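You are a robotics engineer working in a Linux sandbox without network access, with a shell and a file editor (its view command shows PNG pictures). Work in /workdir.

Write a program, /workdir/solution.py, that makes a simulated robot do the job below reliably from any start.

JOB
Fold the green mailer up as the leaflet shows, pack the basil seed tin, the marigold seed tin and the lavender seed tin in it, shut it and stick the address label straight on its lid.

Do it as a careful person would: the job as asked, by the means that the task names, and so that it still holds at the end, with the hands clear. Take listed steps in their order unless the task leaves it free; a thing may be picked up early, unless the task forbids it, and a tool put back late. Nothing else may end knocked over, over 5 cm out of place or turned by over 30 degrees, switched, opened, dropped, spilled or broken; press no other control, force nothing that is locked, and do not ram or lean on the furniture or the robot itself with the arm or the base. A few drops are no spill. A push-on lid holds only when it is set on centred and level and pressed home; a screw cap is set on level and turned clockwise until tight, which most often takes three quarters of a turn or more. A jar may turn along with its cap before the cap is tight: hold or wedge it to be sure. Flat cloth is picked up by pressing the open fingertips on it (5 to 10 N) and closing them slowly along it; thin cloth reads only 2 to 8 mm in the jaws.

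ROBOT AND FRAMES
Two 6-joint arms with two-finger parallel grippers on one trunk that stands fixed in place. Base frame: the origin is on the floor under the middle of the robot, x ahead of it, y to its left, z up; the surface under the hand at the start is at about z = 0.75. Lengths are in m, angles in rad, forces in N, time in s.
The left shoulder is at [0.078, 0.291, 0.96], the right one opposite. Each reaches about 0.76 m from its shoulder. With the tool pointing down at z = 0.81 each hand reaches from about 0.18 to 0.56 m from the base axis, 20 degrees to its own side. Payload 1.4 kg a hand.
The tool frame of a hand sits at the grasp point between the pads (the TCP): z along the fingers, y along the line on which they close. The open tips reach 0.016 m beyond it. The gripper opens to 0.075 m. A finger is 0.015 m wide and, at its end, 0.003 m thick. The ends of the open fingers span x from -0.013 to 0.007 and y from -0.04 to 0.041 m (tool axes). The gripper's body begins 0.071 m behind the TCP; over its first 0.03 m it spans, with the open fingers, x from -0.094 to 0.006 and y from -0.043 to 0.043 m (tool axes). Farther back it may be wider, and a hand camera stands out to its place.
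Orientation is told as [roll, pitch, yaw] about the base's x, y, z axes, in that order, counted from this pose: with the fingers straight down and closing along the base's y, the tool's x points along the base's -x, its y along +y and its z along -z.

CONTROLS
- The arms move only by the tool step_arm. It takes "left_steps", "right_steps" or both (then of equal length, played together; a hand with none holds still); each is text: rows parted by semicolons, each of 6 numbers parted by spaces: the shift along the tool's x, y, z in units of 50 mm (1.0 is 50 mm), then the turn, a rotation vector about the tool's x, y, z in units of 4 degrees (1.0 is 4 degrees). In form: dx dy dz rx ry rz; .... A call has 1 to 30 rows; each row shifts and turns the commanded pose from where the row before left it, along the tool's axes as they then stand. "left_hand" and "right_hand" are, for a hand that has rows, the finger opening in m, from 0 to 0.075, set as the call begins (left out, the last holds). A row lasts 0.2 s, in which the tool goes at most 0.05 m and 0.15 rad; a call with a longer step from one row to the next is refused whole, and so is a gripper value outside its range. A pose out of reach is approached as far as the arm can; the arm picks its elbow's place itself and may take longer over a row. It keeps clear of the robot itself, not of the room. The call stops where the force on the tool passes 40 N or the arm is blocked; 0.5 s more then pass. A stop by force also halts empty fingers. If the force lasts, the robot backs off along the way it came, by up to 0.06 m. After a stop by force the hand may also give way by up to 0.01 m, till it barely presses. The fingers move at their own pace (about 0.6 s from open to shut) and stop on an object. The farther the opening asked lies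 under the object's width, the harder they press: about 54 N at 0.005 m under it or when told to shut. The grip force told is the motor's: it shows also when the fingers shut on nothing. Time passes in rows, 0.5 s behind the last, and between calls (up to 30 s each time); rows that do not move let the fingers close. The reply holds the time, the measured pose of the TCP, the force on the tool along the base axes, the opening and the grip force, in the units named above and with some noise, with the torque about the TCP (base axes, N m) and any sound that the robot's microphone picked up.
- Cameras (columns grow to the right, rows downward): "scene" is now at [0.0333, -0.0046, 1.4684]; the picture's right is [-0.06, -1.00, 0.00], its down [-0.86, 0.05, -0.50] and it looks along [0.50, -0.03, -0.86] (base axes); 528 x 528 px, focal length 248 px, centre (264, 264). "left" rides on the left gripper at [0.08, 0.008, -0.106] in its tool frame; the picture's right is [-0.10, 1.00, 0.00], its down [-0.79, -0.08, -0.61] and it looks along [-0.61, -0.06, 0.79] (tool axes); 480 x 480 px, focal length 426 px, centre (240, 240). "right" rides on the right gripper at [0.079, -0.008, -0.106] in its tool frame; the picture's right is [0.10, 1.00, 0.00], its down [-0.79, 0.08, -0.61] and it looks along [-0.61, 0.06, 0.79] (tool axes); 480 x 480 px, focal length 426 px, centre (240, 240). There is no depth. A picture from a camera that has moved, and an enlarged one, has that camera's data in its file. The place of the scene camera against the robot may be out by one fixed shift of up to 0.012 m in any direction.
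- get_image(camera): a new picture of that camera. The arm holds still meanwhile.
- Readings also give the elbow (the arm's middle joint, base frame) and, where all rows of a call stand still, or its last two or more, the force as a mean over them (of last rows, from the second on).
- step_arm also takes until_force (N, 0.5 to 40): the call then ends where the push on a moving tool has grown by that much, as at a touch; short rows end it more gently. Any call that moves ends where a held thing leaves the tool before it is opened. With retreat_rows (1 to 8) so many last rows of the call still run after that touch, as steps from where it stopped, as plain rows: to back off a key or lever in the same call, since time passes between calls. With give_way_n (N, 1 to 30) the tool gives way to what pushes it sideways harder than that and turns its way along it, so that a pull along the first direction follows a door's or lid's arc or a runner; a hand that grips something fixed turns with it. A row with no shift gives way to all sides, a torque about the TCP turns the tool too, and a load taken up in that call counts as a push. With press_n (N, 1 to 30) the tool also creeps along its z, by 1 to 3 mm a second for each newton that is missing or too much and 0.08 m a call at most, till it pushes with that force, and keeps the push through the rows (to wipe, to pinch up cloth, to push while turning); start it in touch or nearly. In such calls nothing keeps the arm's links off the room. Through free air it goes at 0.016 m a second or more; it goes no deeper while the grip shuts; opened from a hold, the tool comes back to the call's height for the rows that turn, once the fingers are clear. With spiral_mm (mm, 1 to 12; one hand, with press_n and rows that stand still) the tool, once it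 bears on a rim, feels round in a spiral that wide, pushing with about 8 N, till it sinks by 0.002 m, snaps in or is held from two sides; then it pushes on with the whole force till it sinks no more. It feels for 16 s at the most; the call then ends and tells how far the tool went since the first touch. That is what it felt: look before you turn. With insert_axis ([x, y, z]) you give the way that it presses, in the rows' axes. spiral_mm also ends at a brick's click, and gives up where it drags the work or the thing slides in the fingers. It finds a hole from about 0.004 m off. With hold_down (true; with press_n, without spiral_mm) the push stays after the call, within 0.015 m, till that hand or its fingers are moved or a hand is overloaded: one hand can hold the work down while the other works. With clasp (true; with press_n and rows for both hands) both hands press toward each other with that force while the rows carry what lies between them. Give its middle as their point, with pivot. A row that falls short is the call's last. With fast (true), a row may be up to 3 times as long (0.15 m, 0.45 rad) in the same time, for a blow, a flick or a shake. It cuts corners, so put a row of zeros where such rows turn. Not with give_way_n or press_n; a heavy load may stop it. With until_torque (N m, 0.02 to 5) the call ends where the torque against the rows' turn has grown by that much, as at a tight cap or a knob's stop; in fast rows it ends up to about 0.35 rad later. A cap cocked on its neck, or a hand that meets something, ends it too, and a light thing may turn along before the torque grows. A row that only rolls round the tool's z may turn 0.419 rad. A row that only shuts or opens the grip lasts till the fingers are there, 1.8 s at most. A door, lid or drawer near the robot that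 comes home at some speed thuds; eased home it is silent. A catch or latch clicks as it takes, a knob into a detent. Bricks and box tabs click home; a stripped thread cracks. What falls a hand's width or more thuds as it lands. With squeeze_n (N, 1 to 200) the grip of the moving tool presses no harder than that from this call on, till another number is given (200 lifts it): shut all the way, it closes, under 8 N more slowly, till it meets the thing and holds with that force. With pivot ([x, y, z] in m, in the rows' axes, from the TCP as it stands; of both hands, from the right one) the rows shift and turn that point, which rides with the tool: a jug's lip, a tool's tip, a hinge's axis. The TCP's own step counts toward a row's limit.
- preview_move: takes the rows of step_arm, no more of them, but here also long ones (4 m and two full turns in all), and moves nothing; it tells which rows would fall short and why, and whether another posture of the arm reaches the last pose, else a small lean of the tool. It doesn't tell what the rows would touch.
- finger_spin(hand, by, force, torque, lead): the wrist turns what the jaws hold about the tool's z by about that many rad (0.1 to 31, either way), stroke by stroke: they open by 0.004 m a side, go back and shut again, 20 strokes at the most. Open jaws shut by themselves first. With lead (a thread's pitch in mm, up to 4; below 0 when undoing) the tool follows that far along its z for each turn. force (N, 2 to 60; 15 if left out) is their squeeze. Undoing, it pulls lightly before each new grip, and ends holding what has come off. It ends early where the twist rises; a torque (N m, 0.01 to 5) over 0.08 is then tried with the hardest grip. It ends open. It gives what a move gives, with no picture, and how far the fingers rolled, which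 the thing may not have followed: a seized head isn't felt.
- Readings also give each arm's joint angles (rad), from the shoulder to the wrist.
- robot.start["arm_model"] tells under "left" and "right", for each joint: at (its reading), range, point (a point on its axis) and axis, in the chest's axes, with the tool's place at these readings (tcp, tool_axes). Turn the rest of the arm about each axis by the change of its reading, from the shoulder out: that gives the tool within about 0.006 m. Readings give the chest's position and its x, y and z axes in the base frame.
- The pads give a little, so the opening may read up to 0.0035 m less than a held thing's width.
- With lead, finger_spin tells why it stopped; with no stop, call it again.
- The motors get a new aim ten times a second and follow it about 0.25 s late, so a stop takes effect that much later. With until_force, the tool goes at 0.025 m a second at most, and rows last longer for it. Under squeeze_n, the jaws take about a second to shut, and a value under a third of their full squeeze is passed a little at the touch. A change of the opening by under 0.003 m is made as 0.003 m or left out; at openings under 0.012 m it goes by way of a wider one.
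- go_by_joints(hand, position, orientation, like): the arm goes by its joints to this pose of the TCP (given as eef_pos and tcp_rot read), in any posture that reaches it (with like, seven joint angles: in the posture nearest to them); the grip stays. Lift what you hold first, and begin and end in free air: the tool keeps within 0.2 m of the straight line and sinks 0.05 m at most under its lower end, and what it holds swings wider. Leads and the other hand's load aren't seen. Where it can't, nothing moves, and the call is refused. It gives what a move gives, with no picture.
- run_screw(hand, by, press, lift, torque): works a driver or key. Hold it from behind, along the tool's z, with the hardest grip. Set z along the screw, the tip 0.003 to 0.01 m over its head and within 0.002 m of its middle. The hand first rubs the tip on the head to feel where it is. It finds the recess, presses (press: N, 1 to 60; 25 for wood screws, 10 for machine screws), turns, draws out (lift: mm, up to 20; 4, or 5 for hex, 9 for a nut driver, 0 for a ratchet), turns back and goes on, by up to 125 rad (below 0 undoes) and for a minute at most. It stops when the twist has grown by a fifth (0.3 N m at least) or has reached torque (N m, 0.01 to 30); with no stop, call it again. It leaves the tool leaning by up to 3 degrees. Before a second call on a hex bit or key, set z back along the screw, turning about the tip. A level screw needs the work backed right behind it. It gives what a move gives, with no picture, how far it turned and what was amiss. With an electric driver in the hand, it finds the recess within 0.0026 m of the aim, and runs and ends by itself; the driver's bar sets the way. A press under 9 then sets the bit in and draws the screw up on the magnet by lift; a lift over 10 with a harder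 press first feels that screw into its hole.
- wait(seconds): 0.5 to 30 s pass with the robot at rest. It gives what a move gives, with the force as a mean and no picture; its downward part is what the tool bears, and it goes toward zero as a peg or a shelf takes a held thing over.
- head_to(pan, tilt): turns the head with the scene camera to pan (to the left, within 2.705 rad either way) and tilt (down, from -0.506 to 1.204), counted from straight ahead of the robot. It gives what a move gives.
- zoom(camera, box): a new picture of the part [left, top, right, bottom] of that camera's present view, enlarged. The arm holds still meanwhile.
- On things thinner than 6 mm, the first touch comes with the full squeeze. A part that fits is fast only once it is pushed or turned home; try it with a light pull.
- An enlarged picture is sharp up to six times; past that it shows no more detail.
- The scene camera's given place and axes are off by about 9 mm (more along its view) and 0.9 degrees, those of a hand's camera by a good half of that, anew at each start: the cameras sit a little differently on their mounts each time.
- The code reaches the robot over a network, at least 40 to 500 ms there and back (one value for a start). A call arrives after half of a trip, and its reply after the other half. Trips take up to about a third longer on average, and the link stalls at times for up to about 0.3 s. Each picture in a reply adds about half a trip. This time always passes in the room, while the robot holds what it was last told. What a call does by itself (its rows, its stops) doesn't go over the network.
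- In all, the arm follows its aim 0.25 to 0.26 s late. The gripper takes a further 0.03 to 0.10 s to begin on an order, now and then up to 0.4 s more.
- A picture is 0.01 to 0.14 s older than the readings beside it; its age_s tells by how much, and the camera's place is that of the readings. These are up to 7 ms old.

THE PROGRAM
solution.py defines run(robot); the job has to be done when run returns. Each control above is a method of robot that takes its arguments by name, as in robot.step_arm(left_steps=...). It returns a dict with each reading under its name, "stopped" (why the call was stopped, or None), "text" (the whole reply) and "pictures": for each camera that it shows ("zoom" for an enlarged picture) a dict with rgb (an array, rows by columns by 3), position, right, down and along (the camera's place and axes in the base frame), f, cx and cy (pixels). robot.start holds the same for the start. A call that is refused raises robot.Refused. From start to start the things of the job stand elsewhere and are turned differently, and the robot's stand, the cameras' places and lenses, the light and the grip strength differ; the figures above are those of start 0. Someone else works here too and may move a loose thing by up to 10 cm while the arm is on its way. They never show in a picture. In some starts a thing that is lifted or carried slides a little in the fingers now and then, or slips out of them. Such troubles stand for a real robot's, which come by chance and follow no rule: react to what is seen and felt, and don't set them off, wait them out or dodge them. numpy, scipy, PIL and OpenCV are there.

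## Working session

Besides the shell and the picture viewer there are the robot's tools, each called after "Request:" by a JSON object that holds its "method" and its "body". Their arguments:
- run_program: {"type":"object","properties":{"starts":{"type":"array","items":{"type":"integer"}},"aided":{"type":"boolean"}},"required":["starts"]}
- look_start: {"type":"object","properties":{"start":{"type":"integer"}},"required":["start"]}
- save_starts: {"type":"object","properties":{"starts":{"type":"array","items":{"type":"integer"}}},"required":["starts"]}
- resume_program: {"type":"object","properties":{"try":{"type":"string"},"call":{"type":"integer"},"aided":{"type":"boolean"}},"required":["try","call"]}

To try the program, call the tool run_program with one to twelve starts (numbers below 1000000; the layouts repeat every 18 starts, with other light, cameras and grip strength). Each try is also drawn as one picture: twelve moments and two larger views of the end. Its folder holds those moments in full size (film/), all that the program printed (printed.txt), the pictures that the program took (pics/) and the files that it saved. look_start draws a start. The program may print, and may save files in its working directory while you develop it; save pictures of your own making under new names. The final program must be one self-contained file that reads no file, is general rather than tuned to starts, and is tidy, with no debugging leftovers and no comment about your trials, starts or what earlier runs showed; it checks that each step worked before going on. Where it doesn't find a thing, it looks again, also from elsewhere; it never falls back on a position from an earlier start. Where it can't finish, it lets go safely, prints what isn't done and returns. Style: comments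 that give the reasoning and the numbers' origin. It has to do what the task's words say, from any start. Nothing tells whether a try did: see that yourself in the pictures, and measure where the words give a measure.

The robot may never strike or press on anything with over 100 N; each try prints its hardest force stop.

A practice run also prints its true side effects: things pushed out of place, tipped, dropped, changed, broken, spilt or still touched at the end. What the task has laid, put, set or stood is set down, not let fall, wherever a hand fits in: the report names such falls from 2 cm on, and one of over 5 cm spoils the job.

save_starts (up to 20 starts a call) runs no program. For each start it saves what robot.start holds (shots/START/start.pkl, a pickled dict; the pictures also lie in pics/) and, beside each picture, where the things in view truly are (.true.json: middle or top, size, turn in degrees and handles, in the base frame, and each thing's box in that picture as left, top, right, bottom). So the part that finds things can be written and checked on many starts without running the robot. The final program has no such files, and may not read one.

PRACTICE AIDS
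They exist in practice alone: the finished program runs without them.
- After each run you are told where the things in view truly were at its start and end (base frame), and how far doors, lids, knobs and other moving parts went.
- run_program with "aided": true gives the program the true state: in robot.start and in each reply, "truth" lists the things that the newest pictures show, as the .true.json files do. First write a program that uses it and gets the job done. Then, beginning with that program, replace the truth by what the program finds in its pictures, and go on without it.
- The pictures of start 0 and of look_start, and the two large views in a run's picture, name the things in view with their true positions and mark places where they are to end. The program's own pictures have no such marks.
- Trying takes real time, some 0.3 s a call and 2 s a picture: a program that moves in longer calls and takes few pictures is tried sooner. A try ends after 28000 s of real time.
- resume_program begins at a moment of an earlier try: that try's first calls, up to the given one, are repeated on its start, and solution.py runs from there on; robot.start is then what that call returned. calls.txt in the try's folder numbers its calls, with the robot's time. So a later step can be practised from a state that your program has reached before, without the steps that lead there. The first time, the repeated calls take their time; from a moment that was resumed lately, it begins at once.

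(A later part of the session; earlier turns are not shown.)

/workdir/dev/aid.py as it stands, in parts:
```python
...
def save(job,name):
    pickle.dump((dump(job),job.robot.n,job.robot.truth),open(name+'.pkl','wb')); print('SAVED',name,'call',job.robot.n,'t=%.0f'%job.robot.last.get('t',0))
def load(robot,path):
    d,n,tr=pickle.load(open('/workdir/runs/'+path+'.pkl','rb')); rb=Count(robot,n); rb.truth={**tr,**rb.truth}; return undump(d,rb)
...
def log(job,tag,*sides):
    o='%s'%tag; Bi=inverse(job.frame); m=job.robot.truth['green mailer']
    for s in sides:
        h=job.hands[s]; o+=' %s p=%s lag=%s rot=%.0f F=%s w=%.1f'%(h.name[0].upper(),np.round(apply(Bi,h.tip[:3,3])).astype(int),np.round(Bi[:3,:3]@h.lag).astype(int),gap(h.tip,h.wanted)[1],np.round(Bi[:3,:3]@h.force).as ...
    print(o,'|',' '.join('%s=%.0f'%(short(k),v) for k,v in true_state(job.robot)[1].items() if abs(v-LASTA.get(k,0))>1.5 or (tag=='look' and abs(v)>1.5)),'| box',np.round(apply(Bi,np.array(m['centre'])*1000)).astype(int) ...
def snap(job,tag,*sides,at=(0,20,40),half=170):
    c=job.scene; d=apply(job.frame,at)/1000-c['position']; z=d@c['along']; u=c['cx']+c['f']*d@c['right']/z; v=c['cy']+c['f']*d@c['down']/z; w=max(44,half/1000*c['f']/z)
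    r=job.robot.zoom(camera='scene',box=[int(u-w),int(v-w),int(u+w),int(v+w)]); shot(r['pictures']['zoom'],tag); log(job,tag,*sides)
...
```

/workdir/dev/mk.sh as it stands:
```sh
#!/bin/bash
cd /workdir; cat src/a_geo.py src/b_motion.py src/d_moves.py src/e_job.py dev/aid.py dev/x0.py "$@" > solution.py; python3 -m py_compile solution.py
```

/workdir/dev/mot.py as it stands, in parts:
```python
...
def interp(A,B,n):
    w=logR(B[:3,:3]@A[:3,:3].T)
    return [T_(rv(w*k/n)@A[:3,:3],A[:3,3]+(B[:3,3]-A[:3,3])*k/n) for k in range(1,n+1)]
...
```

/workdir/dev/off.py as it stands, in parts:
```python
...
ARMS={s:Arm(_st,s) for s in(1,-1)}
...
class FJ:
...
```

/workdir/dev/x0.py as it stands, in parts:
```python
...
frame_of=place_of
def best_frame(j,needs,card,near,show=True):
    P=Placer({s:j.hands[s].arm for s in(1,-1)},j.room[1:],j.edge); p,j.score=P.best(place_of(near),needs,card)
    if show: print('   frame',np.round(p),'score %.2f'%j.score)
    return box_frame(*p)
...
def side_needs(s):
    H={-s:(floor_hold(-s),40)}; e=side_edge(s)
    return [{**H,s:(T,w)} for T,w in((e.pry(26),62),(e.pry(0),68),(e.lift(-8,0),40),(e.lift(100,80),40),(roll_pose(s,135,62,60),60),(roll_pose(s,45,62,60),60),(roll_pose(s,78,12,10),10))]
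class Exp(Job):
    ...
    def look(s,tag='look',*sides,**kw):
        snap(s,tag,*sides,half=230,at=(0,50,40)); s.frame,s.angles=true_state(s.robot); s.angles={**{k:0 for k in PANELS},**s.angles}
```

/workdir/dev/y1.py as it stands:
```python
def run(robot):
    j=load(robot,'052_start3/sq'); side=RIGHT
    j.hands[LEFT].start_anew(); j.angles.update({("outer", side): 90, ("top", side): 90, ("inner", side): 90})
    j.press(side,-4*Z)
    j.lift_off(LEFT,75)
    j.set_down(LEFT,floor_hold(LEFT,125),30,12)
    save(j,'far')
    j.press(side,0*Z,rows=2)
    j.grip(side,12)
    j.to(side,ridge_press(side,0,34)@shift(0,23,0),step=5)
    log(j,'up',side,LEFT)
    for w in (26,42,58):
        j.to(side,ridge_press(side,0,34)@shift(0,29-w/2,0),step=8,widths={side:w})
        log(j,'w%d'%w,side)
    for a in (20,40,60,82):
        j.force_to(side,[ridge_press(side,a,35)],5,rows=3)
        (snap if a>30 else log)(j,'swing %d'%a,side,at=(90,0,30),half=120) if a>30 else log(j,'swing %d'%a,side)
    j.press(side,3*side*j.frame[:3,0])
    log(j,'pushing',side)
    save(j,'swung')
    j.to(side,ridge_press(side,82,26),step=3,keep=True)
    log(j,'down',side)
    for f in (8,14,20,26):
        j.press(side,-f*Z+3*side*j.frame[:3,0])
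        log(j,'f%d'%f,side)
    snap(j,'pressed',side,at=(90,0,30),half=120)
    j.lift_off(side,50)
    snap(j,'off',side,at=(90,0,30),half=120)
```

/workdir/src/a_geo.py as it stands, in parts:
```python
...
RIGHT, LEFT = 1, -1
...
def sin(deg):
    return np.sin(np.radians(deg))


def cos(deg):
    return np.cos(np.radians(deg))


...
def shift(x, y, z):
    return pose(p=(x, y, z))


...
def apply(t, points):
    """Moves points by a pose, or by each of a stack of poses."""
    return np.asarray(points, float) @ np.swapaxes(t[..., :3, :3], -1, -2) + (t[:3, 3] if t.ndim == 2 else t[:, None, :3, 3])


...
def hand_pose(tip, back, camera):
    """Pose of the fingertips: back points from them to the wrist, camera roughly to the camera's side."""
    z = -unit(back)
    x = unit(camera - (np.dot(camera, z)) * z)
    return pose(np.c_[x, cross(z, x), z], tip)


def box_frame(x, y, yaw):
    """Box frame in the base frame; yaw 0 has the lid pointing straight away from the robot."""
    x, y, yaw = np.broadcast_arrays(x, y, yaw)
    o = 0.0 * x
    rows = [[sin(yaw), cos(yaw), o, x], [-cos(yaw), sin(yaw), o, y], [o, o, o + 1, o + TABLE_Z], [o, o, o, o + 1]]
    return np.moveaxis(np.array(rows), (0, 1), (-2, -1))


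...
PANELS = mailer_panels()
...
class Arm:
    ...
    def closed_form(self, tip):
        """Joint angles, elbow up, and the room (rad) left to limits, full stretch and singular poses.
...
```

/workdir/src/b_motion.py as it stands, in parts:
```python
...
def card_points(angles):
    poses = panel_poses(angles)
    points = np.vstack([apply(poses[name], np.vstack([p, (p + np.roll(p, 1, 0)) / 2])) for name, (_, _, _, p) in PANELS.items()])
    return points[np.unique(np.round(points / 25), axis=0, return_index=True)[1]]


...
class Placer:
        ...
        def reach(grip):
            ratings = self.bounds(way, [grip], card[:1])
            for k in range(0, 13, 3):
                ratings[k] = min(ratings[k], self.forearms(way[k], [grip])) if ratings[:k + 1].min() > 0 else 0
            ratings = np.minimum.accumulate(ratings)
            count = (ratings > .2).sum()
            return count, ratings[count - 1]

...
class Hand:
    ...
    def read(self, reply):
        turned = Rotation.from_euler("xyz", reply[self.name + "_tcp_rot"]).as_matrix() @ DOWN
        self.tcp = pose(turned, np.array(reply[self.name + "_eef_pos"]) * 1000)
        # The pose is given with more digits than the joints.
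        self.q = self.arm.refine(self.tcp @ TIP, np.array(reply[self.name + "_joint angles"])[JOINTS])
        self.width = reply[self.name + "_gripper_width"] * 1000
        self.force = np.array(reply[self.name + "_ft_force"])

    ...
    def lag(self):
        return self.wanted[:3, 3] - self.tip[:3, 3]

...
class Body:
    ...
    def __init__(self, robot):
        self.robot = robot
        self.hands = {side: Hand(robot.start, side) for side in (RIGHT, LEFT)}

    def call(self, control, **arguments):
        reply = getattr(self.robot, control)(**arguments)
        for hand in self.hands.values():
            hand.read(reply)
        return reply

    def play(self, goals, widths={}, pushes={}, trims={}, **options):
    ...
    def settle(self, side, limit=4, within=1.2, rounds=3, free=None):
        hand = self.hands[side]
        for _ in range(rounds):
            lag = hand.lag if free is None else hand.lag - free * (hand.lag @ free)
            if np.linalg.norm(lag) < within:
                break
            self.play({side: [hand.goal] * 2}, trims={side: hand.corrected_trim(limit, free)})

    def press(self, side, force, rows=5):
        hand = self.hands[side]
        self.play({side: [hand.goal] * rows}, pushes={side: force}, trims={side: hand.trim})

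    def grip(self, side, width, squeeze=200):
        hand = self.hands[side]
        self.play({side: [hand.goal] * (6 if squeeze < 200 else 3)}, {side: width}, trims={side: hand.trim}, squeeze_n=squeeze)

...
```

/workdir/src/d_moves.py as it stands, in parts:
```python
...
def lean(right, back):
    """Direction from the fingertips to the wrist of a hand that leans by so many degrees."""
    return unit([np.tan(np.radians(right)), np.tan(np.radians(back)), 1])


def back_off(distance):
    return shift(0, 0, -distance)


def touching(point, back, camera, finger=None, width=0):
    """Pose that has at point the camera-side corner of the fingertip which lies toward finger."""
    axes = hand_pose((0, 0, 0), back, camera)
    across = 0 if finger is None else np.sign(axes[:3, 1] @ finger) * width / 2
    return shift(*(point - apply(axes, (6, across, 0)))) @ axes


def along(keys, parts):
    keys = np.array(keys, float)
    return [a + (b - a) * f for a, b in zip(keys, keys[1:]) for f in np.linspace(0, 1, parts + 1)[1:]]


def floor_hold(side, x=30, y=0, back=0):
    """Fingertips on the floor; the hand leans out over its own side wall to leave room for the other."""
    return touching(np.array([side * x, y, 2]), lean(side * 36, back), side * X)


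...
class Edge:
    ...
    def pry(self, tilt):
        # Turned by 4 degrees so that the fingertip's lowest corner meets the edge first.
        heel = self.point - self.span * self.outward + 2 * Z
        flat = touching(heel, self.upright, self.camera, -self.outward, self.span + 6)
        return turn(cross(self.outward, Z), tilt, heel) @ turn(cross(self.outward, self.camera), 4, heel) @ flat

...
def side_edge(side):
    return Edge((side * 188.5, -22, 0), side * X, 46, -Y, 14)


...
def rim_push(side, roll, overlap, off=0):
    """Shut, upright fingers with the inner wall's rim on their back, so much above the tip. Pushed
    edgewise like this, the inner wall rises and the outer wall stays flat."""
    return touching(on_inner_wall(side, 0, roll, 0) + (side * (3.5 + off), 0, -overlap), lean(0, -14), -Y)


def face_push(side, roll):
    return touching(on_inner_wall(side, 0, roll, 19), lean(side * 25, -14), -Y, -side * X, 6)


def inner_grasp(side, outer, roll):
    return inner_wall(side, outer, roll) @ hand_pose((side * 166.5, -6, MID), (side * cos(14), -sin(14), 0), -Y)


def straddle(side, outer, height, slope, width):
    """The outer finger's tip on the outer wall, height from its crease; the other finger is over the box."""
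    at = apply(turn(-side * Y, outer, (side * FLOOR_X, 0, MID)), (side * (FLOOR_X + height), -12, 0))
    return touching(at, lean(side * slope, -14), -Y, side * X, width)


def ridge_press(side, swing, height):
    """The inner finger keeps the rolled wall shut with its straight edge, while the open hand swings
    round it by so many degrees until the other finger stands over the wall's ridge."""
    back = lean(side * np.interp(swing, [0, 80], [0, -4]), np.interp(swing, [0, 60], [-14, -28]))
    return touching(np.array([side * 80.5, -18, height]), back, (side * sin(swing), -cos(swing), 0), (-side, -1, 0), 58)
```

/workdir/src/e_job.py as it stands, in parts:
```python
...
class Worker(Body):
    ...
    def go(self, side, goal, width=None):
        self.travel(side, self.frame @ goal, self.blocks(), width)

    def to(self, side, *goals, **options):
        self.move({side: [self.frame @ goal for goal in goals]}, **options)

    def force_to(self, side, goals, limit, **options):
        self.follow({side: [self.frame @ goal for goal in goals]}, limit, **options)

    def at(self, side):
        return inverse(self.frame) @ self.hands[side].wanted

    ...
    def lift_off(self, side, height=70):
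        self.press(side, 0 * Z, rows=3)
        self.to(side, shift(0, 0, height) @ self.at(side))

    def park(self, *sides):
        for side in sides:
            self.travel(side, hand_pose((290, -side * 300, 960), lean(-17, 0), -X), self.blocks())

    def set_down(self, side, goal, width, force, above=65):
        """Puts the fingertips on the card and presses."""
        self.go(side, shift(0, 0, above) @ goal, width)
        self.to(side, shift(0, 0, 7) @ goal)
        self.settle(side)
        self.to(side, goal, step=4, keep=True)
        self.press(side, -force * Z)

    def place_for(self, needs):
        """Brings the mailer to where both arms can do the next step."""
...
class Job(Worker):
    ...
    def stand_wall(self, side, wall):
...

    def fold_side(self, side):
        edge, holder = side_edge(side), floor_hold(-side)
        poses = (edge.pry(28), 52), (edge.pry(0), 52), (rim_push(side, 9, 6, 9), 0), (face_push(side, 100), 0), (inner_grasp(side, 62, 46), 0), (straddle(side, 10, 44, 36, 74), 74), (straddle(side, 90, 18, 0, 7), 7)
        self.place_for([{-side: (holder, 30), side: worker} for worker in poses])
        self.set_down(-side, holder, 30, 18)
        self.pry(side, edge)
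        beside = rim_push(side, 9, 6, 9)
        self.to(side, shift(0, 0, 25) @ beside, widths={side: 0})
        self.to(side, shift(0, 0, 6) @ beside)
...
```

Request:
{"method": "resume_program", "body": {"try": "052_start3", "call": 443, "aided": true}}

```text
start 3: the program ran to its end; ended at 847 s after 41 calls; force stops 0; side effects: sp mailer left side is still touched; picture: runs/055_start3/film.png
truly, at the start (base frame, m): green mailer middle [0.461, -0.066, 0.751], turned -93.0 degrees; basil seed tin middle [0.474, 0.274, 0.782], turned -87.0 degrees; green mailer inside top [0.465, -0.066, 0.752], turned -93.0 degrees; marigold seed tin middle [0.478, 0.198, 0.782], turned -87.0 degrees; lavender seed tin middle [0.55, 0.278, 0.782], turned -87.0 degrees; address label middle [0.524, -0.42, 0.825], turned -90.0 degrees; label feeder middle [0.56, -0.42, 0.787], turned -90.0 degrees; green mailer right inner wall middle [0.453, -0.231, 0.751], turned to 0.0 degrees (shut 90.0, open 0.0); green mailer right front ear middle [0.379, -0.168, 0.751], turned to -0.0 degrees (shut 90.0, open 0.0); green mailer right wall top middle [0.454, -0.204, 0.751], turned to 0.0 degrees (shut 90.0, open 0.0); seed tin tray middle [0.514, 0.238, 0.765], turned -87.0 degrees; green mailer right outer wall middle [0.455, -0.177, 0.751], turned to -0.0 degrees (shut 90.0, open 0.0); tomato seed tin middle [0.554, 0.202, 0.782], turned -87.0 degrees; green mailer right back ear middle [0.532, -0.176, 0.751], turned to 0.0 degrees (shut 90.0, open 0.0)
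truly, at the end (base frame, m): green mailer middle [0.379, -0.091, 0.751], turned -98.0 degrees; basil seed tin middle [0.474, 0.274, 0.782], turned -87.0 degrees; green mailer inside top [0.383, -0.092, 0.752], turned -98.0 degrees; marigold seed tin middle [0.478, 0.198, 0.782], turned -87.0 degrees; address label middle [0.524, -0.42, 0.825], turned -90.0 degrees; green mailer left wall top middle [0.398, 0.046, 0.751], turned to 0.6 degrees (shut 90.0, open 0.0); green mailer left outer wall middle [0.394, 0.019, 0.751], turned to -0.0 degrees (shut 90.0, open 0.0); green mailer left inner wall middle [0.401, 0.072, 0.751], turned to 0.1 degrees (shut 90.0, open 0.0); green mailer right wall top middle [0.368, -0.174, 0.801], turned to 87.0 degrees (shut 90.0, open 0.0); green mailer left back ear middle [0.421, -0.016, 0.776], turned to 97.6 degrees (shut 90.0, open 0.0); green mailer left front ear middle [0.36, -0.004, 0.775], turned to 88.4 degrees (shut 90.0, open 0.0); green mailer right inner wall middle [0.368, -0.171, 0.777], turned to 92.1 degrees (shut 90.0, open 0.0); green mailer right outer wall middle [0.368, -0.177, 0.776], turned to 89.4 degrees (shut 90.0, open 0.0); green mailer right front ear middle [0.337, -0.17, 0.775], turned to 89.4 degrees (shut 90.0, open 0.0); green mailer right lid wing middle [0.461, -0.199, 0.839], turned to 0.8 degrees (shut 90.0, open 0.0); green mailer front wall middle [0.326, -0.084, 0.776], turned to 88.6 degrees (shut 90.0, open 0.0)
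truly, parts that move: green mailer right inner wall turns from 90 (shut) to 0 (open) degrees: 0 at the start, 0 to 130.7 on the way, 92.1 at the end; green mailer right front ear turns from 90 (shut) to 0 (open) degrees: -0 at the start, -0 to 90.1 on the way, 89.4 at the end; green mailer right wall top turns from 90 (shut) to 0 (open) degrees: 0 at the start, 0 to 88.4 on the way, 87 at the end; green mailer right outer wall turns from 90 (shut) to 0 (open) degrees: -0 at the start, -0 to 90.6 on the way, 89.4 at the end; green mailer right back ear turns from 90 (shut) to 0 (open) degrees: 0 at the start, 0 to 0 on the way, 0 at the end; green mailer left back ear turns from 90 (shut) to 0 (open) degrees: 97.7 at the start, 97.6 to 97.7 on the way, 97.6 at the end; green mailer left front ear turns from 90 (shut) to 0 (open) degrees: 88.4 at the start, 88.4 to 88.4 on the way, 88.4 at the end; green mailer back wall turns from 90 (shut) to 0 (open) degrees: 83.2 at the start, 83.1 to 86.9 on the way, 86.9 at the end
SAVED far call 453 t=811
up R p=[82 -8 36] lag=[ 4 -4 -1] rot=1 F=[-2  2  0] w=12.2 L p=[-120   -5    4] lag=[0 5 2] rot=1 F=[-1 -1 18] w=29.9 | Ri=126 Rfe=90 Rt=40 Ro=90 Rbe=90 Lfe=88 Lo=2 Lbe=98 front=89 back=83 lid=-42 tuck=5 | box [-1 -1  4] yaw -8 tilt 2
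w26 R p=[87 -9 37] lag=[ 7 -3 -1] rot=2 F=[-2  2  0] w=26.3 | Ri=116 Rt=35 Lo=-0 | box [-1 -1  1] yaw -8 tilt 0
w42 R p=[92 -9 37] lag=[ 9 -3 -2] rot=2 F=[-3  2  0] w=42.5 | Ri=111 Rt=31 Ro=88 | box [-1 -1  1] yaw -8 tilt 0
w58 R p=[97 -8 39] lag=[12 -4 -3] rot=2 F=[-3  1 -1] w=58.7 | Ri=104 Rt=30 Ro=86 | box [-1 -1  1] yaw -8 tilt 0
swing 20 R p=[106   0  41] lag=[ 0 -3  0] rot=1 F=[-3  1 -2] w=58.7 | Ri=131 Rt=39 Ro=90 | box [-1 -1  1] yaw -8 tilt 0
swing 40 R p=[97  5 46] lag=[ 0 -1 -1] rot=0 F=[-2  4 -1] w=58.3 | Rt=42 | box [-1 -1  1] yaw -8 tilt 0
swing 60 R p=[88  6 47] lag=[0 1 2] rot=1 F=[-4  2  0] w=58.3 | Ri=128 Rt=46 | box [-1 -1  1] yaw -8 tilt 0
swing 82 R p=[78  7 48] lag=[0 1 1] rot=0 F=[-1 -1 -1] w=58.3 |  | box [-1 -1  2] yaw -8 tilt 1
pushing R p=[81  6 47] lag=[-3  2  2] rot=1 F=[-5 -1 -1] w=58.3 | Rt=49 | box [-1 -1  2] yaw -8 tilt 0
SAVED swung call 475 t=835
down R p=[81  7 43] lag=[-3  1 -4] rot=1 F=[-6 -1  6] w=58.3 | Ri=126 Rt=53 | box [-1 -1  1] yaw -8 tilt 0
f8 R p=[82  5 39] lag=[-4  3  0] rot=1 F=[-6 -2 11] w=58.7 | Ri=125 Rt=55 | box [-1 -1  1] yaw -8 tilt 0
f14 R p=[83  2 35] lag=[-5  6  5] rot=1 F=[-6 -2 16] w=59.0 | Ri=95 Rt=85 | box [-1 -1  1] yaw -8 tilt 0
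   SAYS 479 heard: click, click
f20 R p=[84  1 32] lag=[-6  7  7] rot=2 F=[-7 -1 21] w=59.0 | Ri=92 Rt=88 back=85 | box [-1 -1  1] yaw -8 tilt 0
f26 R p=[84 -1 29] lag=[-6  9 10] rot=2 F=[-7  1 24] w=59.0 |  | box [-1 -1  1] yaw -8 tilt 0
pressed R p=[84 -1 29] lag=[-6  9 10] rot=2 F=[-7  1 24] w=59.0 |  | box [-1 -1  1] yaw -8 tilt 0
off R p=[75  6 87] lag=[4 2 3] rot=1 F=[ 0 -1 -1] w=58.3 | back=87 | box [-1 -1  1] yaw -8 tilt 0
```

View /workdir/runs/055_start3/m0.png

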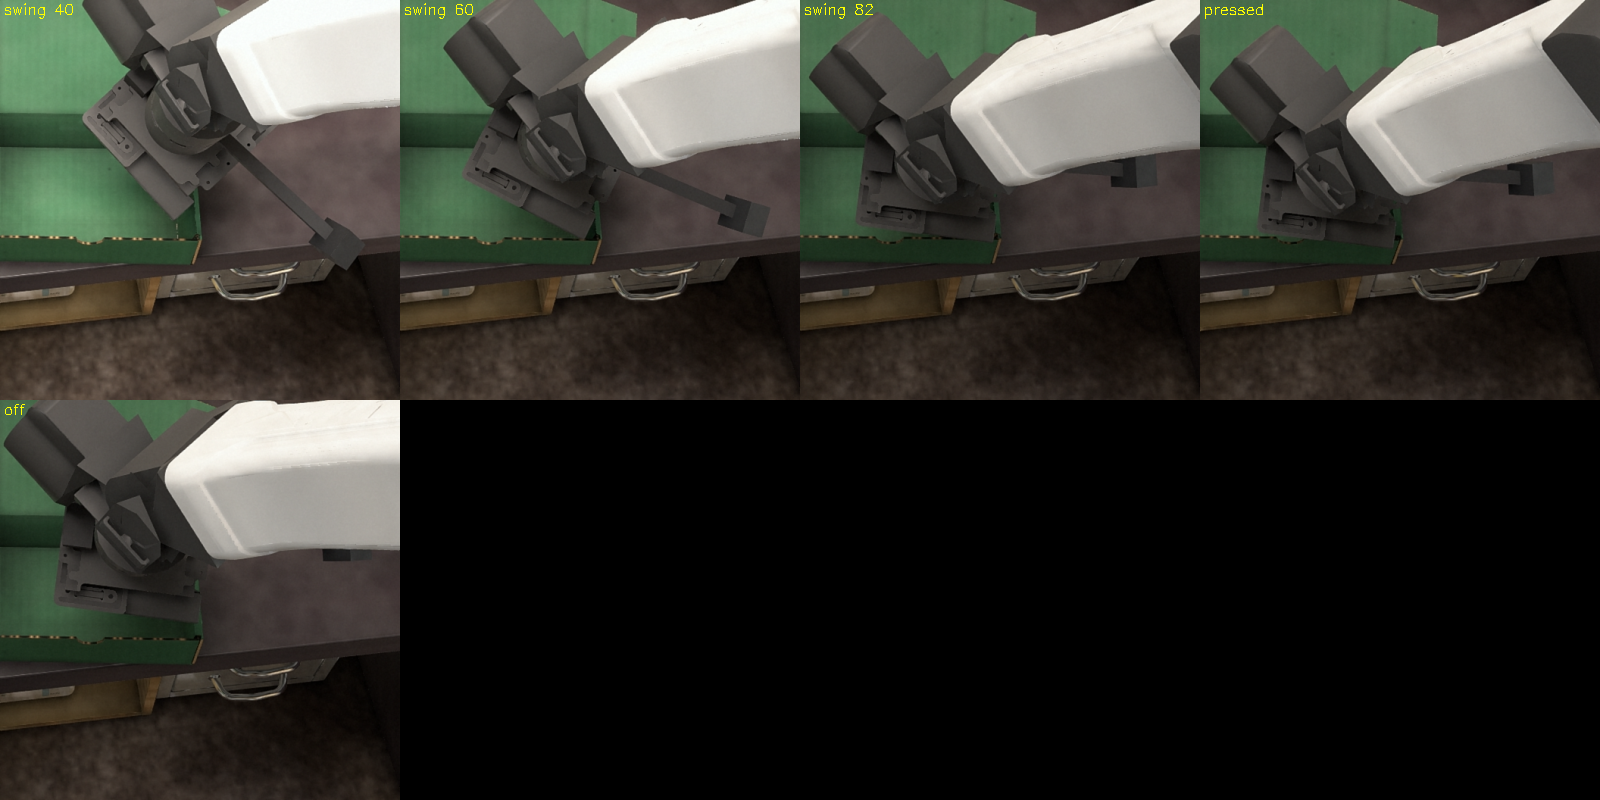

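```bash
cd /workdir && python3 - <<'E'
s=open('src/d_moves.py').read()
i=s.index('def ridge_press')
s=s[:i]+'''def ridge_press(side, swing, height, width=58):
    """The inner finger keeps the rolled wall shut with its straight edge, while the open hand swings
    round it by so many degrees until the other finger stands over the wall's ridge."""
    back = lean(side * np.interp(swing, [0, 80], [0, -4]), np.interp(swing, [0, 60], [-14, -28]))
    return touching(np.array([side * 80.5, -18, height]), back, (side * sin(swing), -cos(swing), 0), (-side, -1, 0), width)


def ridge_hold(side, y=0):
    """The sloping side of the shut fingers lies on a finished side wall, the hand well outside the box."""
    return hand_pose((side * 87, y, 52), lean(side * 34, 0), -side * X) @ shift(13, 0, 9)
'''
open('src/d_moves.py','w').write(s)
s=open('src/b_motion.py').read()
s=s.replace('''        self.robot = robot
        self.hands''','''        self.robot, self.clicks = robot, 0
        self.hands''').replace('''            hand.read(reply)
        return reply''','''            hand.read(reply)
        self.clicks += "".join(re.findall("heard:.*", reply["text"])).count("click")
        return reply''')
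open('src/b_motion.py','w').write(s)
s=open('src/e_job.py').read()
i=s.index('    def fold_side')
s=s[:i]+'''    def side_needs(self, side):
        edge, holder = side_edge(side), (floor_hold(-side, back=8), 30)
        poses = [(edge.pry(28), 52), (edge.pry(0), 52), (rim_push(side, 9, 6, 9), 0), (inner_grasp(side, 60, 45), 0),
                 (straddle(side, 10, 44, 36, 74), 74), (straddle(side, 90, 18, 0, 7), 7)]
        return ([{-side: holder, side: worker} for worker in poses] +
                [{-side: (self.far_hold(-side), 0), side: (ridge_press(side, swing, 30), 58)} for swing in (0, 82)])

    def far_hold(self, side):
        return ridge_hold(side) if self.angles["outer", side] > 80 else floor_hold(side, 125)

    def crease_roll(self, side):
        self.pry(side, side_edge(side))
        beside = rim_push(side, 9, 6, 9)
        self.to(side, shift(0, 0, 25) @ beside, widths={side: 0})
        self.to(side, shift(0, 0, 6) @ beside)
        self.settle(side)
        self.to(side, shift(0, 0, -5) @ beside, step=4, keep=True)
        z = float(np.clip(-3 - self.hands[side].lag[2], -3, 3))
        log(self, 'touch z=%.1f' % z, side)  #D
        self.to(side, shift(0, 0, z) @ beside, keep=True)
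        self.force_to(side, [shift(0, 0, z) @ rim_push(side, 9, 6)], 4, step=4, free=Z)
        self.press(side, -4 * side * self.frame[:3, 0])
        self.force_to(side, [rim_push(side, roll, 6) for roll in range(15, 51, 7)], 8)
        log(self, 'r50', side)  #D
        self.force_to(side, [rim_push(side, roll, 6) for roll in range(57, 80, 7)], 8, pushes={side: 0 * Z})
        log(self, 'r78', side)  #D
        self.force_to(side, [rim_push(side, 80, 20, 2)], 8, step=5)
        self.force_to(side, [face_push(side, roll) for roll in (105, 116, 127, 138, 149, 160)], 8, rows=3)
        log(self, 'r160', side)  #D
        self.call("wait", seconds=10)
        self.to(side, *[face_push(side, roll) for roll in range(145, 69, -15)])
        self.to(side, self.at(side) @ back_off(45))
        self.angles["inner", side] = 87
        log(self, 'released', side)  #D

    def lift_outer_wall(self, side):
        self.go(side, inner_grasp(side, 0, 86) @ back_off(45), 36)
        self.reach(side, inner_grasp(side, 0, 86))
        self.grip(side, 0)
        self.force_to(side, [inner_grasp(side, *key) for key in along([(0, 86), (60, 45)], 7)], 6, rows=3)
        log(self, 'lifted', side)  #D
        self.call("wait", seconds=6)
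        self.to(side, *[inner_grasp(side, *key) for key in along([(60, 45), (28, 78)], 4)])
        self.grip(side, 30)
        self.to(side, self.at(side) @ back_off(40))
        self.angles.update({("outer", side): 32, ("inner", side): 78})
        log(self, 'let go', side)  #D

    def close_side(self, side):
        first = shift(side * 8, 0, 0) @ straddle(side, 18, 40, 36, 74)
        self.go(side, first @ back_off(60), 74)
        self.reach(side, first)
        self.force_to(side, [straddle(side, outer, 37, 36, 74) for outer in range(20, 91, 10)], 6, rows=3)
        log(self, 'upright', side)  #D
        for key in along([(37, 36, 74), (37, 36, 56), (35, 25, 42), (26, 16, 36), (24, 7, 24), (24, 0, 7)], 2):
            self.force_to(side, [straddle(side, 90, *key)], 8, step=4, rows=3, widths={side: key[2]})
        self.grip(side, 0)
        log(self, 'squeezed', side, -side)  #D
        self.angles.update({("outer", side): 90, ("top", side): 90, ("inner", side): 90})

    def press_home(self, side):
        self.press(side, -4 * Z)
        self.lift_off(-side, 75)
        self.set_down(-side, self.far_hold(-side), 0, 10, above=40)
        log(self, 'far hold', -side)  #D
        for width in (14, 28, 43, 58):
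            self.force_to(side, [ridge_press(side, 0, 34, width)], 5, step=4, rows=4, widths={side: width}, pushes={side: 0 * Z})
        log(self, 'opened', side)  #D
        self.force_to(side, [ridge_press(side, swing, 35) for swing in (20, 40, 60, 82)], 5, rows=3)
        outward = 3 * side * self.frame[:3, 0]
        self.press(side, outward)
        snap(self, 'swung', side, at=(side * 90, 0, 30), half=120)  #D
        self.click_home(side)

    def click_home(self, side):
        outward = 3 * side * self.frame[:3, 0]
        self.clicks = 0
        self.to(side, ridge_press(side, 82, 26), step=3, keep=True)
        for force in (12, 20, 26, 32):
            if self.clicks < 2:
                self.press(side, outward - force * Z)
                log(self, 'f%d' % force, side)  #D
        self.lift_off(side, 50)
        self.lift_off(-side, 50)
        self.park(side, -side)
        self.look()

    def fold_side(self, side):
        needs = self.side_needs(side)
        self.place_for(needs)
        self.set_down(-side, *needs[0][-side], 18)
        self.crease_roll(side)
        for wall in ("front", "back"):
            if self.angles[wall] < 84:
                self.stand_wall(side, wall)
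        self.lift_outer_wall(side)
        self.close_side(side)
        save(self, 'sq')  #D
        self.press_home(side)
'''
open('src/e_job.py','w').write(s)
open('dev/y1.py','w').write('''def run(robot):
    j=load(robot,'055_start3/swung'); j.clicks=0
    j.click_home(RIGHT)
    print({k:v for k,v in j.robot.last.items() if not k.startswith(('left','right','truth','text','chest'))})
    save(j,'s4')
    j.fold_side(LEFT)
    save(j,'s5')
''')
E
dev/mk.sh dev/y1.py; cat > /tmp/a.py <<'E'
exec(open('/workdir/dev/off.py').read())
base={k:0 for k in PANELS}; base.update(front=88,back=83,lid=-42,tuck=5); base.update({(w+' ear',k):90 for w in('front','back') for k in(1,-1)})
def mk(done):
    j=Job.__new__(Job); j.angles=dict(base)
    for s in done: j.angles.update({('outer',s):90,('top',s):90,('inner',s):90})
    return j
print(apply(ridge_hold(1),[(6,0,0),(-5.5,0,0),(-30,0,-28),(-95,0,-66),(86,0,-135)]).round())
for k in range(18):
    j=FJ(k); o=[]
    for s,d in((1,[]),(-1,[1]),(-1,[]),(1,[-1])):
        m=mk(d); F=best_frame(j,m.side_needs(s),card_points(m.angles),j.frame,show=False); o.append('%5.2f %-18s'%(j.score,np.round(frame_of(F)).astype(int)))
    print('%2d e=%d'%(k,j.edge),' | '.join(o),flush=True)
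E
time python3 /tmp/a.py
```

```text
[[ 66.   0.  55.]
 [ 76.   0.  49.]
 [112.   0.  58.]
 [187.   0.  53.]
 [ 75.   0. 212.]]
 0 e=260  1.00 [352 -59   8]      |  0.03 [ 338 -171  -28]   |  1.00 [396 -71 -18]      |  1.00 [402 -71 -18]     
 1 e=259  1.00 [395 -33  28]      | -0.09 [459 -71  -8]      |  1.00 [397 -34 -12]      |  1.00 [395 -33 -10]     
 2 e=259  1.00 [371 -13  12]      |  0.04 [ 341 -171  -28]   |  1.00 [405  -7 -40]      |  1.00 [427  -2 -28]     
 3 e=309  1.00 [459 -66  18]      |  0.07 [453 -87 -14]      |  1.00 [439 -92 -14]      |  1.00 [453 -65 -12]     
 4 e=209  1.00 [ 327 -193   16]   |  0.20 [ 327 -183  -34]   |  0.64 [ 331 -183  -22]   |  0.60 [ 393 -156  -18]  
 5 e=259  1.00 [ 403 -177   20]   |  0.26 [ 373 -156  -30]   |  0.83 [ 355 -161  -26]   |  0.75 [ 401 -140  -18]  
 6 e=309  1.00 [419  -1  10]      | -0.02 [509 -13  -2]      |  1.00 [445 -27  -8]      |  1.00 [427 -12  -6]     
 7 e=309  1.00 [ 405 -125  -18]   |  0.08 [ 351 -166  -28]   |  1.00 [449 -71 -28]      |  1.00 [423 -55 -26]     
 8 e=359  1.00 [469   4  18]      | -0.06 [503 -23  -2]      |  1.00 [471  -2  -4]      |  1.00 [471  -1  -4]     
 9 e=158  1.00 [ 324 -102   22]   |  0.26 [ 356 -166  -32]   |  1.00 [ 356 -103  -20]   |  0.64 [378 -82 -12]     
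10 e=259  1.00 [363  41  12]      |  0.10 [ 337 -171  -30]   |  1.00 [381  25 -26]      |  1.00 [423  47 -26]     
11 e=209  1.00 [349  47  18]      | -0.05 [439  30  -2]      |  1.00 [359  46  -6]      |  1.00 [357  47   0]     
12 e=309  1.00 [ 425 -145   14]   |  0.28 [ 361 -166  -32]   |  1.00 [ 397 -119  -30]   |  1.00 [ 409 -108  -20]  
13 e=209  1.00 [ 353 -151   20]   |  0.28 [ 361 -166  -32]   |  0.93 [ 351 -161  -24]   |  0.79 [ 405 -135  -18]  
14 e=209  1.00 [ 349 -130   20]   |  0.25 [ 355 -166  -32]   |  1.00 [ 357 -130  -22]   |  1.00 [ 407 -108  -18]  
15 e=209  1.00 [ 327 -124   16]   |  0.25 [ 355 -166  -32]   |  1.00 [ 357 -130  -22]   |  1.00 [ 407 -108  -18]  
16 e=298  1.00 [ 442 -103   14]   |  0.18 [ 344 -172  -32]   |  1.00 [ 406 -119  -18]   |  1.00 [428 -98 -16]     
17 e=359  1.00 [ 475 -140   14]   |  0.18 [ 405 -135  -24]   |  1.00 [379  74   0]      |  1.00 [379  42   0]     
real	1m16.979s
user	1m16.336s
sys	0m0.693s
```

```bash
cd /workdir; cat > /tmp/a.py <<'E'
exec(open('/workdir/dev/off.py').read())
print(ARMS[1].range.T, ARMS[-1].range.T)
for s,p in((1,(420,-60,-14)),(-1,(420,-60,14))):
    F=box_frame(*p); print(ARMS[s].closed_form(F@ridge_hold(s)))
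    for sw in(0,82): print('  ',ARMS[-s].closed_form(F@ridge_press(-s,sw,30)))
E
python3 /tmp/a.py
```

```text
[[-2.58 -1.54  0.03 -1.54  0.03 -2.06]
 [ 3.02  2.06  3.05  1.54  3.11  2.06]] [[-2.58 -1.54  0.03 -1.54  0.03 -2.06]
 [ 3.02  2.06  3.05  1.54  3.11  2.06]]
(array([0.12, 0.46, 2.25, 0.2 , 1.02, 2.  ]), np.float64(0.060075794565337404))
   (array([0.59, 0.77, 1.48, 0.66, 1.65, 0.34]), np.float64(0.8765388119203565))
   (array([ 0.82,  0.73,  1.65,  0.38,  1.88, -0.91]), np.float64(1.0076858775564757))
(array([0.47, 0.53, 2.15, 0.05, 1.13, 2.38]), np.float64(-0.31788838966520006))
   (array([0.34, 0.59, 1.8 , 0.51, 1.59, 0.09]), np.float64(1.0299130542219246))
   (array([ 0.59,  0.48,  2.08,  0.13,  1.79, -1.13]), np.float64(0.9267399228506825))
```

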